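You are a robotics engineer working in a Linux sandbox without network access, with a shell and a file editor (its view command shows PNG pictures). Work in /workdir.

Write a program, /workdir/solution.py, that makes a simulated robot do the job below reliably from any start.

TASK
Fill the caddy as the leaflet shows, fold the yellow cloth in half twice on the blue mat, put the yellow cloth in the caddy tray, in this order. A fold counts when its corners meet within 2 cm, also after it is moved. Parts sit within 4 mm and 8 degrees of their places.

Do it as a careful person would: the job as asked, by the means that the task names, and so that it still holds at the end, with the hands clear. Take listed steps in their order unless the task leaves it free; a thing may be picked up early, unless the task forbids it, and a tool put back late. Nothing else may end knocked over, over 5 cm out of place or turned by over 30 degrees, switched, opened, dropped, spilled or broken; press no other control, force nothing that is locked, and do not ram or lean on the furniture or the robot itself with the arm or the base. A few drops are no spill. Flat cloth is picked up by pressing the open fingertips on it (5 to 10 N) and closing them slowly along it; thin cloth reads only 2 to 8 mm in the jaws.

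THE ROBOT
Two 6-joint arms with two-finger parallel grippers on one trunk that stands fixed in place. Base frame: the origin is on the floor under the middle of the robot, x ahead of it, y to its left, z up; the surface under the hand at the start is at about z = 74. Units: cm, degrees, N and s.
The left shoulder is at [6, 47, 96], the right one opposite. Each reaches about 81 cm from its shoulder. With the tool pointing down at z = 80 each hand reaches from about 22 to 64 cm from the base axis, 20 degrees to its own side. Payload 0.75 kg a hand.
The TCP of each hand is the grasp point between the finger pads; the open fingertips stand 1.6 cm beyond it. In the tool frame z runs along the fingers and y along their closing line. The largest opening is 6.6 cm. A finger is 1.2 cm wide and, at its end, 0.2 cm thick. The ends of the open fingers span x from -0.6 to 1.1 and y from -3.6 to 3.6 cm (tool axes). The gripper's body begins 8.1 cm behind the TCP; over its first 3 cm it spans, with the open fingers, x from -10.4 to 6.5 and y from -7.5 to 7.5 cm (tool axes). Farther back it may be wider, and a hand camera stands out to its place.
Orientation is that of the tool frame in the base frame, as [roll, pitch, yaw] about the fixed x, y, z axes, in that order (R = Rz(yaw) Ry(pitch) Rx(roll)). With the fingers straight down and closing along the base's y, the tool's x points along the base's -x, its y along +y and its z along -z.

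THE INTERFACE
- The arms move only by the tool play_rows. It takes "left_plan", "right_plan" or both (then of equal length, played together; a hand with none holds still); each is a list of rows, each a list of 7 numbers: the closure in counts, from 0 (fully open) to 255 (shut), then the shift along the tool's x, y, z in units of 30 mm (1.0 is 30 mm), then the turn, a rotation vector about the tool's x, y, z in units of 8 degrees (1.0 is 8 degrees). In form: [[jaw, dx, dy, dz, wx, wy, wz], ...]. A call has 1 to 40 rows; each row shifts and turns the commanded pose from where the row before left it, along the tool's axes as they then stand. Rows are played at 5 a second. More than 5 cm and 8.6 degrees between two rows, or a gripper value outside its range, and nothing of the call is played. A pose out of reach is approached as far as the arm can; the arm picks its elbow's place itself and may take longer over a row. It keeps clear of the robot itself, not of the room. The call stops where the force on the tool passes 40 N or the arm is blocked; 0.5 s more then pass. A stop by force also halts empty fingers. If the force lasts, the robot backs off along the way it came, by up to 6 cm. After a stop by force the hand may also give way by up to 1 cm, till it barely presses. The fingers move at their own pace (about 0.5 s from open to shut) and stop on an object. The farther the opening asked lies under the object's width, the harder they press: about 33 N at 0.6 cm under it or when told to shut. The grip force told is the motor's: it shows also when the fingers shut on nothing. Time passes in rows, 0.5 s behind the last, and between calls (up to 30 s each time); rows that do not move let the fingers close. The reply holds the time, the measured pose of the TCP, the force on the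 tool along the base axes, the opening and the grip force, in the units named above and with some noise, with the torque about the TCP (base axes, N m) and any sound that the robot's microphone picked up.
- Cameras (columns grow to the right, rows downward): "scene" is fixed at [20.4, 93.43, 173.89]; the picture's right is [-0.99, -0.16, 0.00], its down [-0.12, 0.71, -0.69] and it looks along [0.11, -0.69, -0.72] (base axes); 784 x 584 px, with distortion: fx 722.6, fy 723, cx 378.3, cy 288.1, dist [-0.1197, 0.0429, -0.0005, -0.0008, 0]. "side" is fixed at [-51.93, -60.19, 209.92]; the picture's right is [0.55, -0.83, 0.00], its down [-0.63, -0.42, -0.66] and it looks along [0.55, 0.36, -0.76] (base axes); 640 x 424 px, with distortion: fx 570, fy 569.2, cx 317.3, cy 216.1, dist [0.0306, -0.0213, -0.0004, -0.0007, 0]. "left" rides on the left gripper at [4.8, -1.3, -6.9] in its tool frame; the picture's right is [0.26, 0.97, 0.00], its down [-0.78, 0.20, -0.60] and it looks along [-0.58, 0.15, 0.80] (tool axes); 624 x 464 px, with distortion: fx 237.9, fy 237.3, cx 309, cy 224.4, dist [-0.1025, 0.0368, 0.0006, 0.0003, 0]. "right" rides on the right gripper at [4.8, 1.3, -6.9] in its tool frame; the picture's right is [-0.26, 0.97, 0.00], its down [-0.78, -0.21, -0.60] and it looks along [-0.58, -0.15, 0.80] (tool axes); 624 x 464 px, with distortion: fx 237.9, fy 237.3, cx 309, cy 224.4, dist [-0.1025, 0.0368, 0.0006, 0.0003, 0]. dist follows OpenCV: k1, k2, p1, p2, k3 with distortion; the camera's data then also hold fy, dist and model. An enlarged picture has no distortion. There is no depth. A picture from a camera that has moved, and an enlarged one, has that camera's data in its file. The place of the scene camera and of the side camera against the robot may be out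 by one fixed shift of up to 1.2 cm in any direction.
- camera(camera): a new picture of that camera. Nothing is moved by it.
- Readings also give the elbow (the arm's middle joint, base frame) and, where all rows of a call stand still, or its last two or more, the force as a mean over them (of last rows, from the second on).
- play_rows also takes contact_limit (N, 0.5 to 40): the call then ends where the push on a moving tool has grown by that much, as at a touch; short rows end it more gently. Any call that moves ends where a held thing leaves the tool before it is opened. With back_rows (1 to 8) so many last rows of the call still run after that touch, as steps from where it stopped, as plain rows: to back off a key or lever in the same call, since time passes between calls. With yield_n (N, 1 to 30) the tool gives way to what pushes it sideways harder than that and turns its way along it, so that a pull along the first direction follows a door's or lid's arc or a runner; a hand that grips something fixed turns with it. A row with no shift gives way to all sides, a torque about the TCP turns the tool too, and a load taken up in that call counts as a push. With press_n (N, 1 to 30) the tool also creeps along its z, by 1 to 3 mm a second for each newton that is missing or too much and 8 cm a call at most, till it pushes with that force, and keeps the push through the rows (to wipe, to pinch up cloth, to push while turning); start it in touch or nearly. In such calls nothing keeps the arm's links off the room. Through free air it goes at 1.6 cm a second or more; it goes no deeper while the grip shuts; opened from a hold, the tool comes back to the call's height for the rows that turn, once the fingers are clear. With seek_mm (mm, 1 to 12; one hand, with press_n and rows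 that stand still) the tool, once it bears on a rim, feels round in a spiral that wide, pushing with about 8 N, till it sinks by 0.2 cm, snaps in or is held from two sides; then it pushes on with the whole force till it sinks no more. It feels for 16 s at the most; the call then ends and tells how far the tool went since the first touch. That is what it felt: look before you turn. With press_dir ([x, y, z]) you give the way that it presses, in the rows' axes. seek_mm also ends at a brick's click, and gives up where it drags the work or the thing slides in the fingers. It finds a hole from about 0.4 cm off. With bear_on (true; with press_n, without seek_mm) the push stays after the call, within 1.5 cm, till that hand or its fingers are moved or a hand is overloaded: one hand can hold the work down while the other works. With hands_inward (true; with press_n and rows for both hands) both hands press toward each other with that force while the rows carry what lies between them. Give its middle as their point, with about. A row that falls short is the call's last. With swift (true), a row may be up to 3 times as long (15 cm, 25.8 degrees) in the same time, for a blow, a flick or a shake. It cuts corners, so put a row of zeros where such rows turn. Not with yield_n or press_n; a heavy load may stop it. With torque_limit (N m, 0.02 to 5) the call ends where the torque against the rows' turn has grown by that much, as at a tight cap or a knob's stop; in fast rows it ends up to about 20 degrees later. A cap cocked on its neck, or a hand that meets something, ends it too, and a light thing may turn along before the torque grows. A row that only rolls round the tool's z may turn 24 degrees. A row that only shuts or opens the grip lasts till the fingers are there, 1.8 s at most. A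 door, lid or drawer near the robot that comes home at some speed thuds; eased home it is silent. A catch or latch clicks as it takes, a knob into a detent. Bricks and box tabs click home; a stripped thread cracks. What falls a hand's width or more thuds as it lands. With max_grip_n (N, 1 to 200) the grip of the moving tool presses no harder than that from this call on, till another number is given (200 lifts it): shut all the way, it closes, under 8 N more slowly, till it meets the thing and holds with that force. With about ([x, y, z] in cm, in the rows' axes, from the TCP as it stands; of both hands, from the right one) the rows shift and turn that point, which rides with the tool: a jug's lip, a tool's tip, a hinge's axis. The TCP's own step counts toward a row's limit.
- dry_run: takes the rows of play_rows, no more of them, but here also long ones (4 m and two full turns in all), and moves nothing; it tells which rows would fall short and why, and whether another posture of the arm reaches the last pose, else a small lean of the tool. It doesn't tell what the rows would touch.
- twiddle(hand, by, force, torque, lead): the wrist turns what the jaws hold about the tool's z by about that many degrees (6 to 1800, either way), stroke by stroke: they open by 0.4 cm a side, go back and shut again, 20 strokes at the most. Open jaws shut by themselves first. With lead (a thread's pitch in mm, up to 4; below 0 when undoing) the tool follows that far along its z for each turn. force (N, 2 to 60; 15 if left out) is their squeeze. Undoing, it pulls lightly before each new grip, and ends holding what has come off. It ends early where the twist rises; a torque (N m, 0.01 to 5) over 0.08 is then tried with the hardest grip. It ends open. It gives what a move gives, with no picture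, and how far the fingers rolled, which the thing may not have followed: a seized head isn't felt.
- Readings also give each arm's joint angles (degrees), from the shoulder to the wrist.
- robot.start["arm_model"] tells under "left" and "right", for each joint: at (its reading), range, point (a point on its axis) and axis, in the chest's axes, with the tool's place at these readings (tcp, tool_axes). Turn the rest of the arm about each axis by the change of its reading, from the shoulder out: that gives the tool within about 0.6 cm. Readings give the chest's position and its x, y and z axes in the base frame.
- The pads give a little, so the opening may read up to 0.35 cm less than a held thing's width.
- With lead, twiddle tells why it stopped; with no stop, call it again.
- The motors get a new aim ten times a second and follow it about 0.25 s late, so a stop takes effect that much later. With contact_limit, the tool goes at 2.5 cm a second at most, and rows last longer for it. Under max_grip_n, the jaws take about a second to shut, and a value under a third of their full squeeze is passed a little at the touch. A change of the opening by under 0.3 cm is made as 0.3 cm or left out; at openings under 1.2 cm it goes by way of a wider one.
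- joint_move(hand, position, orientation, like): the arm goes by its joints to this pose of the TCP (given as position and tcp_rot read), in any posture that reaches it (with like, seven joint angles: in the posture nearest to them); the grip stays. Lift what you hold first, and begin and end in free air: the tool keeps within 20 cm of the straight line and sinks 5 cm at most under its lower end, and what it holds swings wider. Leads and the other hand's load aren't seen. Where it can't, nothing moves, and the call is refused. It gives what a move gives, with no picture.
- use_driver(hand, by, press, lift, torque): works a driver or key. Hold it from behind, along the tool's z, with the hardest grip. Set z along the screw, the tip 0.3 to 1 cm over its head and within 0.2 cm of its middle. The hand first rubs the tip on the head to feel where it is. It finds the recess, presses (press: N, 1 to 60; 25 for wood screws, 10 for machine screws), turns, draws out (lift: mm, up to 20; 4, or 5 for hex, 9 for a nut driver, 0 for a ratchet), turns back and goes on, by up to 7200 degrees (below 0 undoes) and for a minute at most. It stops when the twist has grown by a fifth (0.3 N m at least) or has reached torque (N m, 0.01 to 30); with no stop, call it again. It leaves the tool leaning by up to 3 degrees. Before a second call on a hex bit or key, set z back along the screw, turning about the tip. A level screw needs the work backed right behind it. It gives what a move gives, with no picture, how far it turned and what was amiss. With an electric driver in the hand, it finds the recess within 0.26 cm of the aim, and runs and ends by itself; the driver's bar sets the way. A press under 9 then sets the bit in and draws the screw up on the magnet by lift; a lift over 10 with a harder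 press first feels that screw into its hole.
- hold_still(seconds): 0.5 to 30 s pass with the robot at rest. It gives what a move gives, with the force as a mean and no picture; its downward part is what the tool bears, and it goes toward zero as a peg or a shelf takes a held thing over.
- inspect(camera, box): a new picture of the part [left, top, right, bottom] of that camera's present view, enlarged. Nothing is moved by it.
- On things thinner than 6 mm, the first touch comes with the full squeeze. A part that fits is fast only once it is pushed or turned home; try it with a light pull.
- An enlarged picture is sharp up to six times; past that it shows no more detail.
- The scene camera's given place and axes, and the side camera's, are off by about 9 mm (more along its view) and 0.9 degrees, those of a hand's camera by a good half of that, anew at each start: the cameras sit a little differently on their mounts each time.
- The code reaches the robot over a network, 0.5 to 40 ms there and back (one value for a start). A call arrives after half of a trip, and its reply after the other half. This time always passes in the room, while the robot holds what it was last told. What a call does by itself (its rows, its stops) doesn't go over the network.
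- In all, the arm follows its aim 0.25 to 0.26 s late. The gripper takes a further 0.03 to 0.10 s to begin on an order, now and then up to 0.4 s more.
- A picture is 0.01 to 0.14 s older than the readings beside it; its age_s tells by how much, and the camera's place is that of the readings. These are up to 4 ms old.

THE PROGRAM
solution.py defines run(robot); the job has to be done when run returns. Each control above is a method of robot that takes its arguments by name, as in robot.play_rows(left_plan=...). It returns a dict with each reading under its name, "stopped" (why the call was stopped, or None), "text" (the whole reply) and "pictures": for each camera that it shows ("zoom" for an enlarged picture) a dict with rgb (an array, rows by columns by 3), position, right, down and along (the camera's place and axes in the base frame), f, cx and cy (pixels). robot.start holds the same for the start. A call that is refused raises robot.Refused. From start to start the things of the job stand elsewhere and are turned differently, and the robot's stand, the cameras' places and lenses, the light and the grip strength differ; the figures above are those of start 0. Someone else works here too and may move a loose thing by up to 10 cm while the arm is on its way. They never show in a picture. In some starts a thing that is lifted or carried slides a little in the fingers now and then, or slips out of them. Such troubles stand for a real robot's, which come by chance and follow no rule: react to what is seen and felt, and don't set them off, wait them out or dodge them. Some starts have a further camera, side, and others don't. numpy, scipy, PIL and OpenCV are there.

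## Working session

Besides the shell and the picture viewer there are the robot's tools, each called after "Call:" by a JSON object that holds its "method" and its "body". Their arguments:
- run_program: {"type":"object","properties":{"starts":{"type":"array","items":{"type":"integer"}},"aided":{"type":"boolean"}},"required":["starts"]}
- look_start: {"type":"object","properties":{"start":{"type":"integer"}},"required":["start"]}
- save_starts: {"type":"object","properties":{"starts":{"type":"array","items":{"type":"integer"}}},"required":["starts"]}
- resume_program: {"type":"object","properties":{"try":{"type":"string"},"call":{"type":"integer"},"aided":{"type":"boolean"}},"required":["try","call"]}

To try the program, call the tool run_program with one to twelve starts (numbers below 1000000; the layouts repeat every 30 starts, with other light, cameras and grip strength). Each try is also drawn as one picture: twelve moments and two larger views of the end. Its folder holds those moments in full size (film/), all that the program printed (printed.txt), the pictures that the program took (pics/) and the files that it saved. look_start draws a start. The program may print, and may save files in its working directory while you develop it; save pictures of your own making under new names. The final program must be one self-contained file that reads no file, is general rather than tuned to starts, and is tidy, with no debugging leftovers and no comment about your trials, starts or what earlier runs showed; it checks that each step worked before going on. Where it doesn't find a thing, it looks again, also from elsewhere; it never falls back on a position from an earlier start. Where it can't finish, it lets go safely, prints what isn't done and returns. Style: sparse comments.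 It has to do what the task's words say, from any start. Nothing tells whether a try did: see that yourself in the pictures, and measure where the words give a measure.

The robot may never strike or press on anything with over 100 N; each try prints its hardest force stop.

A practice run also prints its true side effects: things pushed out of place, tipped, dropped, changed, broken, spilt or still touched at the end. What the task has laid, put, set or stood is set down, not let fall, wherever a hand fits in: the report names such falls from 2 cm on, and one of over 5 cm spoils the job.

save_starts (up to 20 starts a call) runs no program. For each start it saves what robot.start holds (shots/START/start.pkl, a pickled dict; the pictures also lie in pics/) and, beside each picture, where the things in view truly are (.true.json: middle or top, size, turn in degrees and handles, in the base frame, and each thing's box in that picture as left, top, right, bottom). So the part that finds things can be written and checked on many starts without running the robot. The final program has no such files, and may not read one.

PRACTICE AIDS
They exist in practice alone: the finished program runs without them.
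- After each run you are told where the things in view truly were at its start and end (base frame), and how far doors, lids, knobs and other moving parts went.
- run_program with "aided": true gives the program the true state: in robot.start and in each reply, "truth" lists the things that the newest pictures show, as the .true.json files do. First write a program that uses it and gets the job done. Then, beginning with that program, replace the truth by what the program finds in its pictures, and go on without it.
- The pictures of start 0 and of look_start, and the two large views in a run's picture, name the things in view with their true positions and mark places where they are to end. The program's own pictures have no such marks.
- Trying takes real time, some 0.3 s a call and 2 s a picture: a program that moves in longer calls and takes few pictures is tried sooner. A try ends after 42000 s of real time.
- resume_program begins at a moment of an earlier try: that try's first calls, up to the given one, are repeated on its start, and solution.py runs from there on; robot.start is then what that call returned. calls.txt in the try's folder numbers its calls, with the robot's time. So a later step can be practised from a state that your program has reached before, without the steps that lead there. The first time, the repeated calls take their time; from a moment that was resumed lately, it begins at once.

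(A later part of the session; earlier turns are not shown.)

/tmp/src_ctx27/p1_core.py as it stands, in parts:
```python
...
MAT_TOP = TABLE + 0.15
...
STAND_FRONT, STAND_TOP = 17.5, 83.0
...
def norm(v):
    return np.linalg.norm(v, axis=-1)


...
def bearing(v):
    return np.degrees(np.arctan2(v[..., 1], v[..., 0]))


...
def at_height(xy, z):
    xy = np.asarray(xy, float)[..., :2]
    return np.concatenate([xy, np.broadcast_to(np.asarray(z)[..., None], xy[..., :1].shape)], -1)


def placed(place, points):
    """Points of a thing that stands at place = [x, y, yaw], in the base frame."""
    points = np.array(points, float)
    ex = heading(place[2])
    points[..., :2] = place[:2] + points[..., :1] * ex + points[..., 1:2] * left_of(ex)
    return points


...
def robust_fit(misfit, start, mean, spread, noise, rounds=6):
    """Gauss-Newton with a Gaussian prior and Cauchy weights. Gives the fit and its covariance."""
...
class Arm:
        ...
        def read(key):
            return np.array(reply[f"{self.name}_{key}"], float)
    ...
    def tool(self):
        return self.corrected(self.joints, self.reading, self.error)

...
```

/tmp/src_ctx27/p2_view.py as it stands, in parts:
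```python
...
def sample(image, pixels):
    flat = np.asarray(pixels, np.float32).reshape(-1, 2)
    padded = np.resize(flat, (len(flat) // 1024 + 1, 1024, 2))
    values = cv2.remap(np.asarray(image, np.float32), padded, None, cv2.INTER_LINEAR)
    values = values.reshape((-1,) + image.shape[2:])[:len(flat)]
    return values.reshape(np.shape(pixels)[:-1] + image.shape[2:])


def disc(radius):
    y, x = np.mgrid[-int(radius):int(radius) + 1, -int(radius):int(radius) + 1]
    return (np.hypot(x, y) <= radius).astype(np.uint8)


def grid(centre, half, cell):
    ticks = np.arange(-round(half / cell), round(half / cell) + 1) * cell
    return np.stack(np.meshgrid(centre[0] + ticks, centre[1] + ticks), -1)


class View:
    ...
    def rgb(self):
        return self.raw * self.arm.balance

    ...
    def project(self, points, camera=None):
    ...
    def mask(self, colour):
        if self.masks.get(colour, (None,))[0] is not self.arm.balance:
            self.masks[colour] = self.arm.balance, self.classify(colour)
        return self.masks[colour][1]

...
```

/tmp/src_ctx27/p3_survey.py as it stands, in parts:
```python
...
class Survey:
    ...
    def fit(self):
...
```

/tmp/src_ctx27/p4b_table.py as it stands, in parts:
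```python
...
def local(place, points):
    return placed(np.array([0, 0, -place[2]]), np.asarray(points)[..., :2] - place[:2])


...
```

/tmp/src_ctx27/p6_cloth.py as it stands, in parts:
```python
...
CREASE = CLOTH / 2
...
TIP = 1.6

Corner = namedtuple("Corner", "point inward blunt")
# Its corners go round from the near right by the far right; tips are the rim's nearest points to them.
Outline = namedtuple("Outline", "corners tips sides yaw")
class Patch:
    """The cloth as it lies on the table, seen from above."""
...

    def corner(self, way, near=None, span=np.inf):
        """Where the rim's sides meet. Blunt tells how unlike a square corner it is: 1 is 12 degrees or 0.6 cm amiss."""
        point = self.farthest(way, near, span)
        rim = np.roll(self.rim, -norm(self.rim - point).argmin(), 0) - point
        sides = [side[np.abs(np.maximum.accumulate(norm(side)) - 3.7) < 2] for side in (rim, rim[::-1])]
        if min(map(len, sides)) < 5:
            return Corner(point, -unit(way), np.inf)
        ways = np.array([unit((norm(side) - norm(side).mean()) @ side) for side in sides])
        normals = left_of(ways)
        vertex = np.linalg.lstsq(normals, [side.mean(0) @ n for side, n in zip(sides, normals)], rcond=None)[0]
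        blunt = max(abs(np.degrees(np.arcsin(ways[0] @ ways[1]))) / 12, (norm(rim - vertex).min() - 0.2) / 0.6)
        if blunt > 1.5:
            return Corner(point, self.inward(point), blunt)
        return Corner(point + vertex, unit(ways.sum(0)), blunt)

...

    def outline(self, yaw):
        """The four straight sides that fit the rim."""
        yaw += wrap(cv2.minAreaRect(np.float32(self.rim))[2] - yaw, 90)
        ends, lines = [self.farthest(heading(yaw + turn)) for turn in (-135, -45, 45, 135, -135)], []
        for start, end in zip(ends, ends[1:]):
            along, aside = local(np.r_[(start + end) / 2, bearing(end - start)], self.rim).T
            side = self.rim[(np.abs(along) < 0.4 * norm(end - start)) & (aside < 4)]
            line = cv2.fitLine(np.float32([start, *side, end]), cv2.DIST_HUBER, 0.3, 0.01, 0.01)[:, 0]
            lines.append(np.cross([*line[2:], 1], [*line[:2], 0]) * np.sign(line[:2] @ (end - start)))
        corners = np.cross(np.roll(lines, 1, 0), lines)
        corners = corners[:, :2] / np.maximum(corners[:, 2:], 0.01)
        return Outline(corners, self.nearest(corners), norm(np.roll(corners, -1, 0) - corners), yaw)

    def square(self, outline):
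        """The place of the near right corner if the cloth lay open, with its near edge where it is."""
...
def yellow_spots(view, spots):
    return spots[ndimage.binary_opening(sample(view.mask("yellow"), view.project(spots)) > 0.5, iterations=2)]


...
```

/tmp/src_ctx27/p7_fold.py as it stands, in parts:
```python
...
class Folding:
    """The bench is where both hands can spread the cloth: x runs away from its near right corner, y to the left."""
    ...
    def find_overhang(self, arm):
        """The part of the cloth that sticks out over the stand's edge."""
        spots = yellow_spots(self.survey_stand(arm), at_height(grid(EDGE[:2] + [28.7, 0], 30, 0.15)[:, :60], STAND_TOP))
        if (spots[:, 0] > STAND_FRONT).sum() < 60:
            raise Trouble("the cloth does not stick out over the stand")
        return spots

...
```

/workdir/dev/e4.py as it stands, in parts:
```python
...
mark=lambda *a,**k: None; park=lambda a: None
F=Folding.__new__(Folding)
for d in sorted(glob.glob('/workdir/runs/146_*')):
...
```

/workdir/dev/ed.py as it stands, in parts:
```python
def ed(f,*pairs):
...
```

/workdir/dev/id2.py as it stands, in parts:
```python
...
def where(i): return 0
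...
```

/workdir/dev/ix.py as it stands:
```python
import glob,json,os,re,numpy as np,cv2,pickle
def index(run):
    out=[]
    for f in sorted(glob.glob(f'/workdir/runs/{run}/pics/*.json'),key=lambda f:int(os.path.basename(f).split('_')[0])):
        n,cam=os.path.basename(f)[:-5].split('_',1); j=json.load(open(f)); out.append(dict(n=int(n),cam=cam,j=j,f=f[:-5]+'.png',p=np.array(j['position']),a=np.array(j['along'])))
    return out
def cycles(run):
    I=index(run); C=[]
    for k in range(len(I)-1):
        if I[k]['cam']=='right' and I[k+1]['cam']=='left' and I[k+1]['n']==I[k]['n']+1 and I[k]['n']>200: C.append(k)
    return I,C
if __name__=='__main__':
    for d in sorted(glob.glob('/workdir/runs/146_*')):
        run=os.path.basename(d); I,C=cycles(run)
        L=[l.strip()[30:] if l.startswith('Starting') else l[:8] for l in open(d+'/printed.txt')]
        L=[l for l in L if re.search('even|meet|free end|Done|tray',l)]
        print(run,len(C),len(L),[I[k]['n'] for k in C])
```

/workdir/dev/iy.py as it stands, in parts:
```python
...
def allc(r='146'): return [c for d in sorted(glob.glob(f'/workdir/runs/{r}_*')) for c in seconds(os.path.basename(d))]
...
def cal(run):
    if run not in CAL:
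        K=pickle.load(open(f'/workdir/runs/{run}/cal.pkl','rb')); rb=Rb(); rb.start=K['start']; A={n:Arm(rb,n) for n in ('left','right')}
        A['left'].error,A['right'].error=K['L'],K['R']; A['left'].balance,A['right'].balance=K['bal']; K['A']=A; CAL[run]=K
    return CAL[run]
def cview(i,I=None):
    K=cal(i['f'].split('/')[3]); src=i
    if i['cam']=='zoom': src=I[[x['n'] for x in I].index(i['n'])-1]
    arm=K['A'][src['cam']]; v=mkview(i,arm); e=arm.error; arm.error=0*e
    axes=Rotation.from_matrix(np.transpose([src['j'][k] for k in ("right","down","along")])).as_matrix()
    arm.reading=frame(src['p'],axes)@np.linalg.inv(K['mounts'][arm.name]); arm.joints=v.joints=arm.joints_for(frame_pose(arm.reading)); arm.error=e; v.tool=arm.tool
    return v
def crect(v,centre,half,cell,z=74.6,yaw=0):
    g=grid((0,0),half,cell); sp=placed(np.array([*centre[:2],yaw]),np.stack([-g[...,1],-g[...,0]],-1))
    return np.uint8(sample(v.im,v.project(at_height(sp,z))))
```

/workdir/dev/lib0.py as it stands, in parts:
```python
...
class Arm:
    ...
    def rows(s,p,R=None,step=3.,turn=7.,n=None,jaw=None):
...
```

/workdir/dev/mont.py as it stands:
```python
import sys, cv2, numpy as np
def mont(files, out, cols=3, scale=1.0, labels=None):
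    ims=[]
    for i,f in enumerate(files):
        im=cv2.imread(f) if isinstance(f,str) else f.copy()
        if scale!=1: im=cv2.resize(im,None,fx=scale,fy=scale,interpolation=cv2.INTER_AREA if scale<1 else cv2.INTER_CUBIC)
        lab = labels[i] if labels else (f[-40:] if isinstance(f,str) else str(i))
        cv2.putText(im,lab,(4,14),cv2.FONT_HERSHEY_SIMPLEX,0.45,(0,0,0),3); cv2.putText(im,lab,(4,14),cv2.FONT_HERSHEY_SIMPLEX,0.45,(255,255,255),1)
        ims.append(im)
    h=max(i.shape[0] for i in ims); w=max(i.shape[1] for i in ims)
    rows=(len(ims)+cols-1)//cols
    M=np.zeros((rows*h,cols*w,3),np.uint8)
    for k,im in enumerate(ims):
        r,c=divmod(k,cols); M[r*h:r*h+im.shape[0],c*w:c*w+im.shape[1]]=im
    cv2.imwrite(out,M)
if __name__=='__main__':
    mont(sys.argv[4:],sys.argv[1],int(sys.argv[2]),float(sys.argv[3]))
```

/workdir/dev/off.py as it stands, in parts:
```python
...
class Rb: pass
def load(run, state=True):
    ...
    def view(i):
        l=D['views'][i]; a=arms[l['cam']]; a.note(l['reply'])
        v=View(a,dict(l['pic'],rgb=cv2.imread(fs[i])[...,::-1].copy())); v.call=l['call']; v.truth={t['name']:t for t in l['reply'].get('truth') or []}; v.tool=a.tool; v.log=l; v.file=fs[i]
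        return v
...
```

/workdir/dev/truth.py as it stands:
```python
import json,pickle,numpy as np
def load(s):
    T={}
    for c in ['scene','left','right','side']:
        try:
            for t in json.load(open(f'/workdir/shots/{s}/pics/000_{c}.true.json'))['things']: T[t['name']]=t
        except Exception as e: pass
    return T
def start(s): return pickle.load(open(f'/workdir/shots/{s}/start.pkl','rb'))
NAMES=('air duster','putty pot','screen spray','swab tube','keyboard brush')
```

View /workdir/view/a.png

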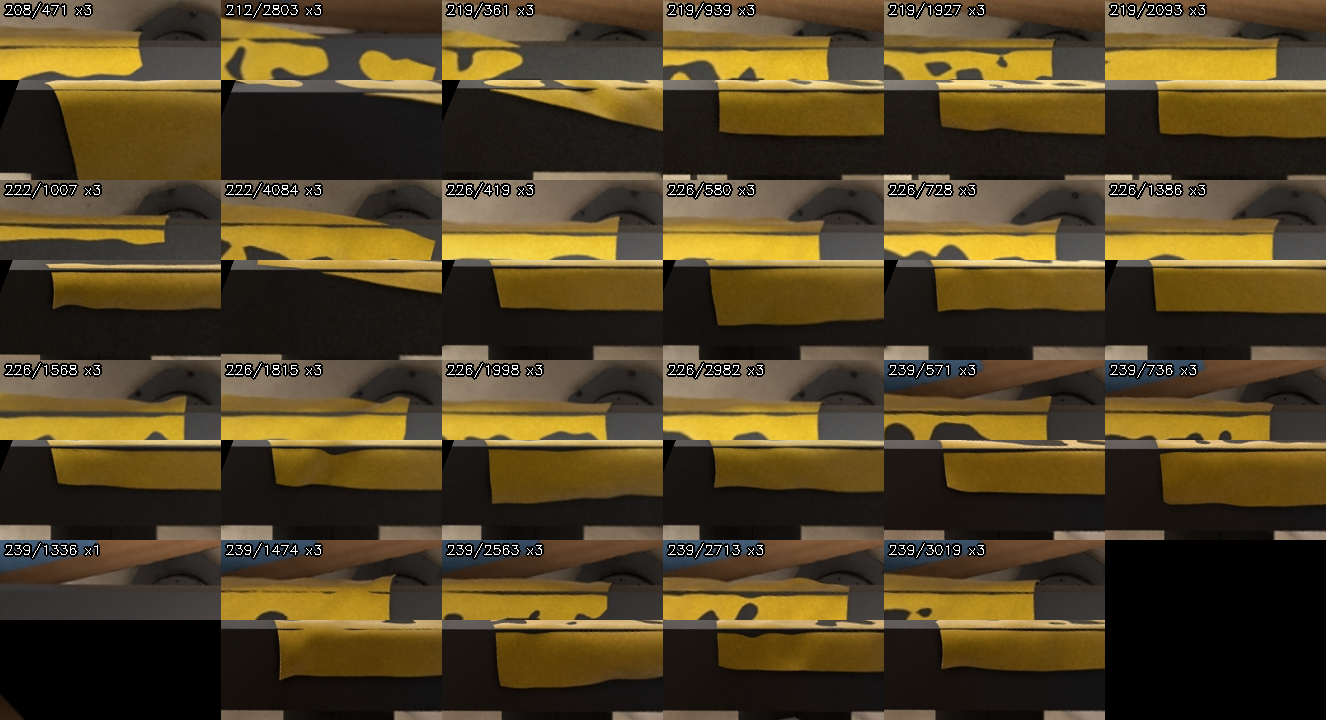

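```bash
cd /workdir; sed -i 's/^F=Folding.__new__(Folding)/F=Folding.__new__(Folding); F.left=None/' dev/e4.py; python3 dev/e4.py || rm view/a.png
```

```text
200 | r brink -0.40 clear 1.04 out [0.9 2.  2.3] | l brink -0.55 clear 0.78 out [1.7 2.3 2.6] 
203 | r brink -0.35 clear 1.02 out [1.6 1.8 2.1] | l brink -0.55 clear 0.60 out [1.6 2.7 3.1] 
205 | r brink -0.10 clear 0.37 out [1.4 1.9 2.3] | l brink -0.05 clear 0.74 out [1.2 2.1 2.5] 
208 | r brink 0.10 clear 0.08 out [1.4 2.1 2.3] | l brink 0.00 clear 0.98 out [1.8 2.5 2.5] 
210 | r brink 0.05 clear 0.52 out [1.5 2.  2.3] | l brink 0.00 clear 0.70 out [1.4 2.5 3.2] 
212 | r brink 0.75 clear 0.10 out [1.9 2.3 2.6] | l brink 0.75 clear 0.82 out [1.3 2.  2.8] 
215 | r brink -0.10 clear 1.00 out [1.6 2.  2.4] | l brink -0.20 clear 1.12 out [1.6 2.4 3.1] 
217 | r brink 0.45 clear 0.45 out [1.4 2.  2.6] | l brink 0.40 clear 0.47 out [2.  2.4 2.9] 
219 | r brink -0.10 clear 1.54 out [1.2 1.4 2. ] | l brink 0.00 clear 0.35 out [1.7 2.4 2.6] 
222 | r brink 0.45 clear 0.59 out [0.7 1.4 1.9] | l brink 0.20 clear 0.56 out [1.7 2.3 2.6] 
226 | r brink -0.45 clear 1.55 out [0.8 1.4 2.4] | l brink -0.55 clear 0.62 out [1.8 2.4 2.6] 
239 | r brink -0.50 clear 1.69 out [1.3 1.9 2.4] | l brink -0.55 clear 1.51 out [1.7 2.3 2.5] 
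200.0 [11.2 14.3 20.6 25.4]; 200.2 [16.1 14.8 14.8 14.5]; 205.1 [16.7 14.5 14.6 15.5]; 208.1 [16.  15.8 12.9 18. ]; 208.3 [14.9 15.2 14.7 16.1]; 210.1 [16.2 16.6 11.6 20.8]; 212.1 [12.7 23.4 17.  16.4]; 212.7 [16.  14.5 15.3 15.6]; 212.8 [15.3 13.8 15.1 16. ]; 215.0 [15.9 14.6 14.7 18.3]; 217.1 [16.1 14.9 14.4 15.5]; 219.1 [16.1 14.3 15.8 17.3]; 219.2 [15.8 15.9 14.4 15.9]; 219.3 [16.2 14.9 13.9 15.2]; 222.0 [14.  16.9 15.6 18. ]; 222.2 [15.6 16.2 14.5 16.8]; 222.4 [16.  15.  14.7 15.2]; 226.3 [16.  13.8 14.7 15.5]; 239.0 [14.6 15.4 18.3 19.9]; 239.1 [13.8 15.5 16.8 16.2]; 
```

View /workdir/view/a.png

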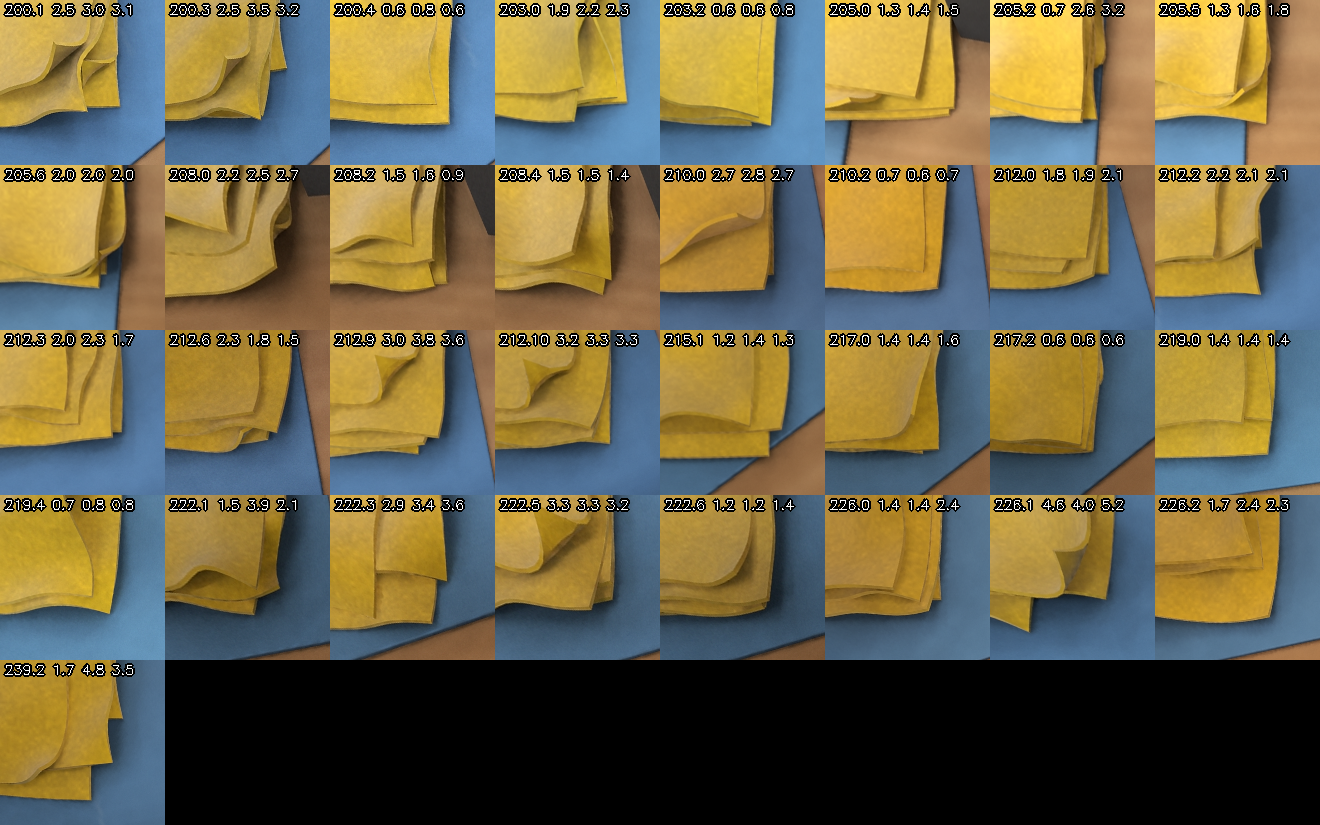

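```bash
cd /workdir; cat > dev/e5.py <<'E'
exec(open('/workdir/dev/iy.py').read())
np.set_printoptions(precision=1)
mark=lambda *a,**k: None; park=lambda a: None
F=Folding.__new__(Folding); F.left=None; rows=[]
for d in sorted(glob.glob('/workdir/runs/146_*'))[int(sys.argv[1])::2]:
    run=os.path.basename(d); K=cal(run); s=run[-3:]
    I=index(run); sv=[k for k,i in enumerate(I) if i['cam']!='zoom' and abs(i['p'][0]-22)<4 and 109<i['p'][2]<114 and abs(i['a'][1])>0.45 and i['n']>150]
    for j in sv[2:]:
        n=I[j]['cam']; arm=K['A'][n]; b=K['brinks'][n]
        if j-2 in sv and I[j-2]['cam']==n or j+1>=len(I) or I[j+1]['p'][2]>92 or I[j+1]['cam']!=n: continue
        F.survey_stand=lambda a: cview(I[j])
        try: sp=F.find_overhang(arm)
        except Trouble: continue
        y=np.percentile(sp[:,1],50+49.7*arm.side); out=min(sp[np.abs(sp[:,1]-y)<4,0].max()-STAND_FRONT,3.5)
        prof=[sp[np.abs(sp[:,1]-y+t*arm.side)<.6,0].max(initial=0)-STAND_FRONT-b for t in (2.4,5,7.5,10,13,16,19,22)]
        front=np.insert(grid((y-3*arm.side,STAND_TOP-4),4.5,0.15),0,STAND_FRONT+out,-1)
        droop=STAND_TOP-yellow_spots(cview(I[j+1]),front)[:,2].min(initial=STAND_TOP)
        rows.append((int(s),arm.side,np.ptp(sp[:,1])<18,out-b,droop,y,*prof))
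np.save(f'/tmp/e5_{sys.argv[1]}.npy',np.array(rows,float))
E
(python3 dev/e5.py 0 & python3 dev/e5.py 1; wait); python3 - <<'E'
import numpy as np, glob, pickle
np.set_printoptions(precision=1,suppress=True,linewidth=200)
A=np.vstack([np.load(f'/tmp/e5_{i}.npy') for i in (0,1)]); A[A<-15.9]=np.nan; Ln=np.hypot(A[:,3],A[:,4])
for strip in (0,1):
  for side in (-1,1):
    m=(A[:,1]==side)&(A[:,2]==strip); print('strip',strip,'side',side,m.sum(),'len',np.nanpercentile(Ln[m],(10,25,50,75,90)),'profile',np.nanmedian(A[m,6:6+(8 if not strip else 4)],0))
    for a,b in ((0,2),(2,2.5),(2.5,3),(3,3.5),(3.5,4),(4,5),(5,10)):
        k=m&(Ln>=a)&(Ln<b)
        if k.sum()>3: print('    ',a,b,k.sum(),np.nanpercentile(A[k,6],(15,50,85)),end='')
    print()
for s in np.unique(A[:,0]): print(int(s),[round(float(np.nanmedian(Ln[(A[:,0]==s)&(A[:,1]==sd)&(A[:,2]==st)])),1) for st in (0,1) for sd in (-1,1)],end=' ')
print()
exec(open('/workdir/dev/off.py').read()); np.set_printoptions(precision=1)
for f in sorted(glob.glob('/workdir/runs/13[5-9]*/log.pkl')):
    M=[m for m in pickle.load(open(f,'rb')).get('marks',[]) if m['tag'] in('square','close','laid','pressed')]; T=''.join(m['tag'][0] for m in M)
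    import re
    for x in re.finditer('lscccsccc',T):
        l,a,b=M[x.start()],M[x.start()+1],M[x.start()+5]; o=np.argsort(a['c'][:,2]); pl=np.r_[a['c'][o[0],:2],a['yaw']]
        sp=lambda c: norm(c[:,None]-c).max()
        print(f[14:26],'%.1f->%.1f'%(sp(a['c']),sp(b['c'])),local(pl,a['c'][o,:2]).ravel(),local(pl,b['c'][o,:2]).ravel())
E
```

```text
strip 0 side -1 261 len [2.3 2.6 2.8 2.9 3.1] profile [1.8 1.7 1.6 1.6 1.7 1.7 1.9 2. ]
     0 2 8 [-0.2  1.1  1.6]     2 2.5 43 [1.  1.9 2.2]     2.5 3 171 [1.  1.9 2.4]     3 3.5 29 [0.9 1.5 2.3]     3.5 4 6 [-0.1  0.9  1.7]
strip 0 side 1 241 len [2.5 2.7 2.9 3.  3.2] profile [2.2 2.1 2.1 2.  2.  2.3 2.4 2.6]
     0 2 5 [1.  1.7 1.8]     2 2.5 24 [1.5 2.1 2.3]     2.5 3 153 [1.2 2.3 2.6]     3 3.5 53 [1.1 2.3 2.7]
strip 1 side -1 61 len [2.7 2.9 3.2 3.3 3.4] profile [2.3 2.3 2.3 2.5]
     2.5 3 18 [1.5 2.1 2.3]     3 3.5 37 [1.6 2.5 3. ]
strip 1 side 1 59 len [2.9 3.1 3.3 3.5 3.6] profile [3.  3.1 3.2 3.3]
     2.5 3 6 [2.5 2.7 2.9]     3 3.5 37 [2.5 2.9 3.2]     3.5 4 15 [3.  3.3 3.3]
200 [2.8, 2.6, 2.9, 3.2] 203 [2.6, 3.0, 3.2, 3.4] 205 [2.8, 2.8, 3.2, 3.1] 208 [2.8, 2.9, 3.2, 3.2] 210 [2.8, 2.7, 3.4, 3.5] 212 [2.7, 2.9, 3.1, 3.0] 215 [2.9, 3.0, 3.1, 3.8] 217 [2.8, 2.8, 3.3, 3.3] 219 [2.8, 2.8, 2.9, 3.3] 222 [2.6, 2.9, 3.1, 3.6] 226 [2.7, 2.8, 3.0, 3.3] 239 [2.9, 3.0, 3.4, 3.7] 
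138_start131 2.1->1.9 [ 0.   0.  -0.9  0.3  0.7 -1.   0.5 -0.7] [ 0.6 -0.1 -0.1  0.3  1.4 -1.   1.3 -0.8]
138_start132 1.3->1.3 [ 0.   0.  -0.2  0.2  0.2 -0.3  0.9 -0.4] [-0.3  0.4 -0.5  0.5 -0.1  0.   0.7  0.1]
138_start135 1.5->1.3 [ 0.   0.  -1.2 -0.2 -0.   0.3 -0.1  0.7] [ 0.3  0.  -0.9 -0.1  0.1  0.3 -0.1  0.7]
138_start139 1.9->1.8 [ 0.   0.   0.7 -0.9 -0.9  0.1  0.6  0.1] [-0.   0.5  0.5 -0.4 -1.   0.6  0.5  0. ]
138_start141 2.9->3.4 [ 0.   0.  -1.   0.1  1.9  0.5  1.1 -0.2] [ 0.4 -0.3 -0.7 -0.2  2.7  0.5  1.5 -0.7]
138_start149 4.8->4.9 [ 0.   0.  -2.  -0.4 -4.2  0.6 -4.4  0.8] [ 0.1  1.2 -1.8  0.9 -4.1  2.  -4.4  1.9]
138_start150 2.0->2.0 [ 0.   0.  -0.1  0.3 -0.1 -1.5  0.6 -1.4] [ 0.7  0.5  0.5  0.7  0.6 -1.2  1.2 -1.1]
138_start150 1.2->1.2 [ 0.   0.  -0.9  0.5 -0.2  0.   0.1  0. ] [ 0.4  0.5 -0.5  0.9  0.3  0.6  0.4  0.1]
138_start158 2.2->2.1 [ 0.   0.  -1.1 -0.4 -0.9 -0.2  0.8  0.6] [-0.1  0.5 -1.1  0.1 -0.9  0.3  0.8  0.8]
138_start173 0.9->0.8 [ 0.   0.  -0.2  0.3 -0.4  0.   0.5  0.4] [ 0.2  0.4  0.   0.7 -0.   0.4  0.6  0.6]
```

```bash
cd /workdir; cat > dev/e6.py <<'E'
exec(open('/workdir/dev/iy.py').read())
C={c['name']:c for c in allc()}
N='219.1 219.3 219.4 226.1 239.0 222.2 200.1 200.3 212.9 222.5 200.4 210.2'.split()
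ims=[]
def enh(im):
    g=im[...,1].astype(np.float32); return np.uint8(np.clip(im+3*(cv2.GaussianBlur(g,(0,0),1)-cv2.GaussianBlur(g,(0,0),14)).clip(-18,18)[...,None],0,255))
for n in N:
    c=C[n]; R=[i for i in c['strip'] if i['cam']=='right' and i['p'][2]>105][0]; Fr=[i for i in c['strip'] if i['cam']=='right' and i['p'][2]<100][0]; Fl=[i for i in c['strip'] if i['cam']=='left' and i['p'][2]<100][0]
    a=enh(crect(cview(R),(STAND_FRONT-2,-1),7.7,0.07,STAND_TOP)[20:180]); o=[a]
    for f,x,y in ((Fr,1.5,-2.5),(Fl,1.0,-3)):
        f=cview(f); g=grid((0,0),5.5,0.05); sp=np.stack([0*g[...,0]+STAND_FRONT+x,y+g[...,0],STAND_TOP-.5-g[...,1]],-1)
        o.append(np.uint8(np.clip(sample(f.im,f.project(sp))*1.3,0,255))[50:170])
    ims.append(np.vstack(o))
mont(ims,'/workdir/view/a.png',6,1,N)
G=[]
for f in sorted(glob.glob('/workdir/runs/138*/log.pkl')+glob.glob('/workdir/runs/140*/log.pkl')):
    M=pickle.load(open(f,'rb')).get('marks',[]); strip=False; o=[[],[]]
    for m in M:
        if m['tag'] in('strip','landed'): strip=m['tag']=='strip'
        if m['tag']=='shut' and m['hand']=='right': o[strip].append(round(float(m['gap']),1))
    if o[1]: print(f[23:26],sorted(set(o[0])),o[1],end=' | ')
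E
python3 dev/e6.py || rm view/a.png; sed -n '/^def block/,/^class Table/p' src/p4b_table.py | head -30
```

```text
131 [2.0] [2.5] | 132 [1.8, 2.0, 2.3] [2.5] | 135 [0.0, 1.8, 1.9, 2.2] [2.5] | 139 [1.9] [9.9] | 140 [0.0, 1.6, 1.8] [2.8] | 141 [1.9] [2.6] | 148 [0.0, 1.5, 1.8, 2.0] [1.7] | 149 [0.0, 1.4, 1.9, 2.2, 7.4] [2.4] | 150 [1.7, 2.0] [2.6, 2.3] | 158 [1.6, 1.9, 2.1] [2.4] | 173 [0.0, 1.3, 1.6, 1.8] [2.3, 2.3] | 181 [0.0, 1.6, 1.8, 2.6, 8.1] [2.6, 3.1] | 182 [2.0] [2.6, 2.6] | 183 [1.7, 2.0] [2.3] | 185 [0.0, 1.7, 2.0, 2.3] [2.6, 2.6] | 187 [1.7, 1.9] [2.4] | 189 [0.0, 1.5, 1.9, 2.2] [2.2, 2.2] | 190 [0.0, 1.6, 1.8] [3.0] | 192 [0.0, 0.6, 1.8, 2.0, 2.2, 7.2] [1.8, 2.6] | 193 [0.0, 1.6, 1.9] [2.6] | 194 [0.0, 1.6, 1.9] [2.4] | 199 [0.0, 1.6, 1.8] [2.8] | def block(*spans):
    ticks = [np.linspace(low, high, int((high - low) / 1.7) + 2) for low, high in spans]
    return np.stack(np.meshgrid(*ticks), -1).reshape(-1, 3)


HAND_BODY = np.concatenate([block((-1.9, 2.4), (-7.5, 7.5), (-9.8, -7)), block((3, 6.7), (-2.4, 2.4), (-9.3, -7)),
                            block((-3.6, 2.5), (-3, 3), (-22, -10)), block((-10.6, -4), (-2.4, 2.4), (-14, -9.7))])


def hand_points(opening):
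    fingers = [(x * min(0.6 + 0.42 * d, 2.8), side * (opening / 2 + y * np.clip(0.55 * d - 0.2, 0.2, 2.5)), 1.6 - d)
               for d in np.arange(0, 8.5, 0.9) for x in (-1, 0, 1) for y in (0, 1) for side in (-1, 1)]
    return np.concatenate([fingers, HAND_BODY])


def backed(tool, distance):
    return np.r_[tool[:3] - distance * pose_frame(tool)[:3, 2], tool[3:]]


def rolled(point, yaw, tilt):
    """The pose with the fingertips on the point and the wrist tilted back."""
    return backed(frame_pose(frame(point, rot([0, 0, yaw]) @ rot([0, -tilt, 0]) @ np.diag([-1, 1, -1]))), TIP)


def local(place, points):
    return placed(np.array([0, 0, -place[2]]), np.asarray(points)[..., :2] - place[:2])


def outside(place, size, points):
    """How far the points lie outside a rectangle; negative inside it."""
```

View /workdir/view/a.png

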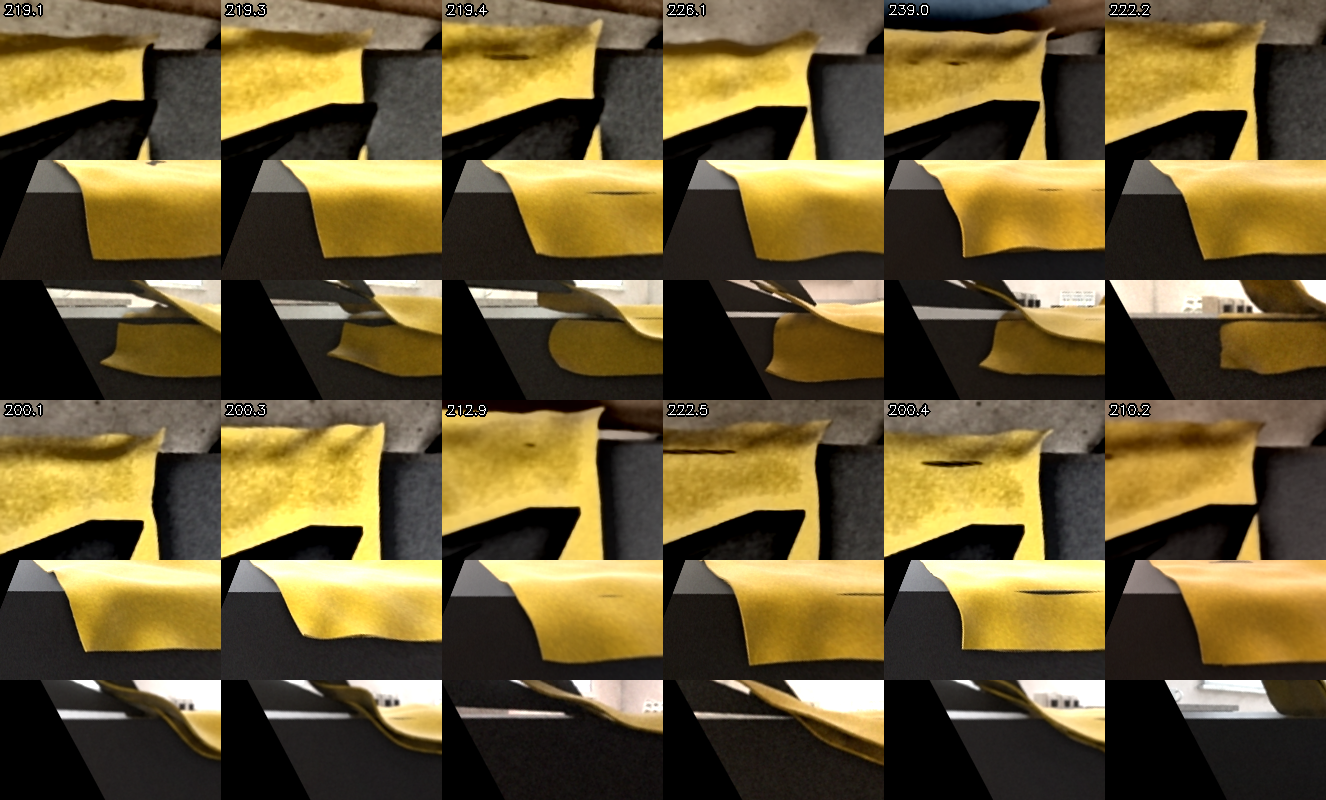

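```bash
cd /workdir
cat > dev/e7.py <<'E'
exec(open('/workdir/dev/iy.py').read())
mark=lambda *a,**k: None
C={c['name']:c for c in allc()}; F=Folding.__new__(Folding); R146=pickle.load(open('/tmp/R146.pkl','rb')); H=[];E=[]
def ridges(view,square,z):
    light=np.log(sample(view.rgb[...,:2].mean(-1),view.project(placed(square,at_height(grid((0,0),4.6,0.1),z))))+8)
    cloth=cv2.erode(np.uint8(sample(view.mask('dark')|view.mask('blue'),view.project(placed(square,at_height(grid((0,0),4.6,0.1),z))))<.5),disc(5))
    g=np.abs(ndimage.gaussian_laplace(light,1.2))*cloth
    return [int((g>t).sum()) for t in (.015,.025,.035)]
for n,c in C.items():
    R=[i for i in c['strip'] if i['cam']=='right' and i['p'][2]>105][-1]; Fl=[i for i in c['strip'] if i['cam']=='left' and i['p'][2]<100][0]
    F.survey_stand=lambda a: cview(R); y=np.percentile(F.find_overhang(None)[:,1],.3)+2.4
    sp=np.insert(grid((y-.3,STAND_TOP-1.5),0.7,0.1),0,STAND_FRONT+cal(c['run'])['brinks']['left']+.8,-1)
    H.append((round(len(yellow_spots(cview(Fl),sp))/225,2),n))
    if c['square']: E.append((ridges(cview(c['square']),R146[n]['sq'],MAT_TOP+.5),n))
print([h for h in sorted(H) if h[0]>0]); print(' '.join(f'{n}:{e}' for e,n in sorted(E,key=lambda e:e[0][1]) if e[0]>15))
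N='203.1 205.3 205.4 212.4 212.5 200.0 215.0 210.1 208.1 212.1 203.0 205.0'.split(); ims=[]
for n in N:
    r,l=map(cview,C[n]['laid']); t=(r.tool@[0,0,TIP,1])[:3]; yaw=bearing((l.tool@[0,0,TIP,1])[:3]-t)-90; m=placed(np.r_[t[:2],yaw],[-5,4.5])
    ims.append(np.hstack([crect(v,m,11,.1,yaw=yaw)[50:] for v in (l,r)]))
mont(ims,'/workdir/view/a.png',3,1,N)
E
python3 dev/e7.py || rm view/a.png
```

```text
[(0.24, '239.1'), (0.64, '222.0'), (0.75, '222.2'), (0.8, '219.3'), (0.81, '219.2'), (0.85, '219.4'), (0.94, '219.1'), (0.95, '226.1'), (0.95, '239.0')]
222.3:[22, 0, 0] 222.6:[17, 0, 0] 226.3:[21, 0, 0] 222.5:[19, 1, 0] 208.1:[151, 7, 0] 208.3:[18, 9, 3] 212.10:[85, 20, 3] 212.1:[49, 22, 14] 205.0:[141, 23, 0] 219.4:[421, 105, 4] 226.1:[583, 353, 141] 210.1:[600, 378, 234] 222.0:[803, 547, 318] 239.0:[1010, 630, 395] 239.1:[969, 734, 532] 219.3:[1203, 753, 434] 219.1:[1257, 754, 488] 222.2:[1655, 916, 484] 219.2:[1656, 1014, 576]
```

View /workdir/view/a.png

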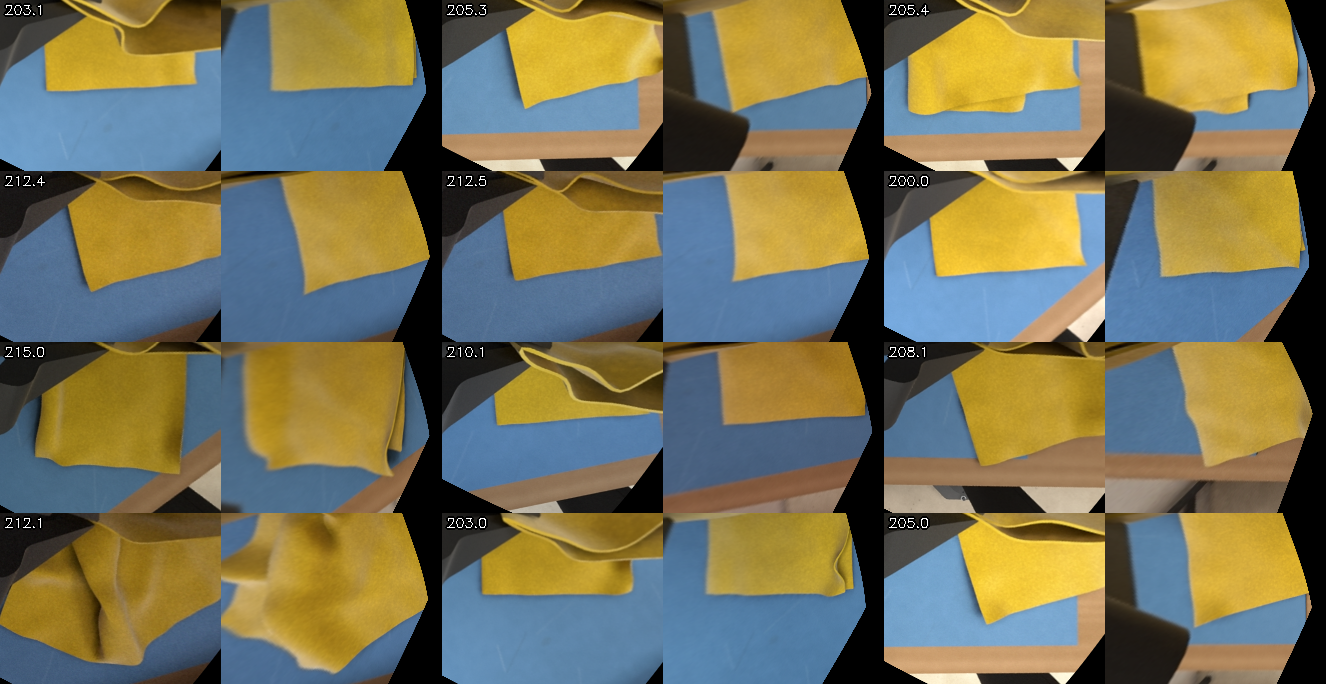

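```bash
cd /workdir; cat dev/ed.py | head -20; python3 - <<'E'
exec(open('dev/ed.py').read())
s=open('src/p6_cloth.py').read()
a=s.index('    def corner(self, way'); b=s.index('    def outline(self, yaw)')
s=s[:a]+'''    def end(self, near):
        """The place of the right corner of a strip that runs away from about here, and how far its end is from square."""
        def misfit(points, width=CREASE):
            x, y = np.moveaxis(points, -1, 0)
            return np.where(x < 7, np.max([-x, -y, y - width], 0), 2)

        rim, shifts, options = self.rim[self.bare], grid((0, 0), 8, 0.5).reshape(-1, 1, 2), []
        for place in near + np.outer(range(-30, 31, 3), (0, 0, 1)):
            cost = np.minimum(np.abs(misfit(local(place, rim[::3]) - shifts)), 0.8).sum(-1)
            options.append((cost.min(), np.r_[placed(place, shifts[cost.argmin(), 0]), place[2], CREASE]))
        start = min(options, key=first)[1]
        rim = rim[(np.abs(misfit(local(start, rim))) < 1.3) & (local(start, rim)[:, 0] < 5)]
        place = robust_fit(lambda fit: misfit(local(fit, rim), fit[3]), start, start, (2, 2, 5, 0.08), 0.2)[0][:3]
        edge = placed(place, [(0, y) for y in range(1, 13)])
        return place, self.tree.query(edge)[0]

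    def farthest(self, way):
        return self.rim[self.rim @ way > (self.rim @ way).max() - 0.1].mean(0)

'''+s[b:]
s=s.replace('Corner = namedtuple("Corner", "point inward blunt")\n','')
open('src/p6_cloth.py','w').write(s)
E
cat > dev/e8.py <<'E'
exec(open('/workdir/dev/iy.py').read())
np.set_printoptions(precision=1)
if sys.argv[1]=='0':
  O=[];Nw=[]
  for f in sorted(glob.glob('/workdir/runs/138*/log.pkl')+glob.glob('/workdir/runs/140*/log.pkl')):
    D=load(f.split('/')[-2]); M=D.get('marks',[])
    for k,m in enumerate(M):
        if m['tag']!='laid': continue
        i=m['view']; r,l=D['view'](i-1),D['view'](i); t=(r.tool@[0,0,TIP,1])[:3]; yaw=bearing((l.tool@[0,0,TIP,1])[:3]-t)-90
        near=np.r_[placed(np.r_[t[:2],yaw],[-9,-2.1]),yaw]; p,off=Patch([r,l],near,MAT_TOP+.5).end(near); free=m['c'][np.argsort(m['c'][:,2])[:2]]
        O.append(local(np.r_[m['corner'],p[2]],free).mean(0)); Nw.append(local(p,free).mean(0))
        print(f[23:26],'old',O[-1],'%.0f'%m['turn'],'new',local(p,free).ravel(),'%.0f'%(p[2]-yaw),'off %.1f %.1f'%(off[0],off[2:].max()))
  for a in O,Nw: print(np.median(a,0),np.percentile(np.abs(a-np.median(a,0)),(68,90),axis=0).ravel())
else:
  ims=[];labs=[]
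  for c in allc():
    r,l=map(cview,c['laid']); t=(r.tool@[0,0,TIP,1])[:3]; yaw=bearing((l.tool@[0,0,TIP,1])[:3]-t)-90
    near=np.r_[placed(np.r_[t[:2],yaw],[-9,-2.1]),yaw]; p,off=Patch([r,l],near,MAT_TOP+.5).end(near)
    a,b=[crect(v,placed(p,[0,7.4]),11,.15,MAT_TOP+.5,yaw=p[2])[25:95] for v in (l,r)]; im=np.where(b.max(-1,keepdims=True)>0,a//2+b//2,a)
    cv2.polylines(im,[np.array([(24,0),(24,48),(122,48),(122,0)])],False,(0,0,255),1); ims.append(im); labs.append(c['name']+' %.1f %.1f'%(off[0],off[2:].max()))
  mont(ims,'/workdir/view/a.png',9,1,labs)
E
(python3 dev/e8.py 0 & python3 dev/e8.py 1 || rm view/a.png; wait)
```

```text
def ed(f,*pairs):
    f='/workdir/'+f; s=open(f).read()
    for a,b in zip(pairs[::2],pairs[1::2]):
        if isinstance(a,tuple):
            i=s.index(a[0]); j=s.index(a[1],i) if a[1] else len(s); s=s[:i]+b+s[j:]
        else:
            assert s.count(a)==1,(s.count(a),a); s=s.replace(a,b)
    open(f,'w').write(s)
131 old [ 0.5 -0.1] -6 new [ 0.9 -0.3  0.   0.3] -3 off 0.4 0.1
132 old [-0.6  0.2] 8 new [-0.3  0.5 -0.5  0.7] 10 off 0.1 0.1
135 old [1.3 0.8] -3 new [1.9 0.9 0.6 0.7] -2 off 0.0 0.3
139 old [0.9 0.6] 1 new [1.3 0.5 0.4 0.6] 0 off 0.0 0.1
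140 old [ 0.7 -0.4] -6 new [ 1.1 -0.   0.2  0.4] 3 off 0.1 0.1
141 old [ 0.4 -0.1] -2 new [-0.2  0.   1.  -0.1] -2 off 0.0 0.1
148 old [-1.6  4.1] -1 new [-0.6  5.   2.6 -1.9] 10 off 2.2 1.6
149 old [3. 1.] 8 new [5.2 0.7 0.9 1.6] 9 off 0.1 0.1
150 old [-0.1 -0.3] -1 new [ 0.  -0.3 -0.1 -0.2] 1 off 0.1 0.1
150 old [ 0.8 -1.3] -13 new [ 1.  -0.4  0.1 -0. ] 1 off 0.1 0.1
158 old [0.1 0.4] 9 new [ 0.8  0.6 -0.2  0.3] 8 off 0.1 0.1
173 old [ 0.1 -0. ] -6 new [0.2 0.3 0.1 0.7] 1 off 0.1 0.1
173 old [0.8 0.5] -1 new [ 1.4  0.3 -0.1  1. ] 2 off 0.1 0.1
181 old [-0.1  0.1] -2 new [ 0.2 -0.1 -0.   0.1] -2 off 0.1 0.1
181 old [0.2 0.4] -6 new [0.4 2.6 0.1 0. ] 5 off 0.1 0.1
182 old [-0.6  0.7] 12 new [-0.2  0.3 -1.1  0.4] 9 off 0.0 0.1
182 old [-0.2  0.2] 2 new [-0.1 -0.1 -0.7 -0.1] -0 off 0.0 0.1
183 old [0.6 0.2] -1 new [1.  0.2 0.  0.4] 2 off 0.1 0.1
185 old [0.3 0.3] -5 new [-0.1  1.   1.   0.2] -2 off 0.2 0.2
185 old [0.8 1.3] 7 new [0.9 0.4 0.4 1.1] 4 off 0.1 0.2
187 old [-0.3  0.2] 3 new [ 0.4 -0.  -0.9  0.1] 2 off 0.1 0.1
189 old [ 0.4 -0.2] -6 new [-0.3  0.   1.1 -0.3] -4 off 0.1 0.1
189 old [-0.5  1.1] 1 new [-0.3 -0.4 -0.2  2.7] 4 off 0.0 0.2
190 old [-0.2  0.5] -2 new [-0.6  1.  -0.4  0.1] 1 off 0.1 0.2
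192 old [1.3 4. ] 10 new [ 3.   5.3 -0.9 -3.2] 18 off 0.1 0.2
192 old [ 0.5 -0.3] -12 new [ 0.8  0.9 -0.7  2. ] 9 off 0.6 0.2
193 old [0.2 0.2] -0 new [ 0.5 -0.1  0.3  0.2] 0 off 0.1 0.1
194 old [0.  0.8] 7 new [ 0.9  2.  -0.5 -0.2] 7 off 0.0 0.2
199 old [0.7 0.7] 5 new [1.  0.5 0.6 0.8] 5 off 0.1 0.2
[0.3 0.3] [0.6 0.5 1.  1.1]
[0.4 0.5] [0.6 0.6 0.8 0.8]
```

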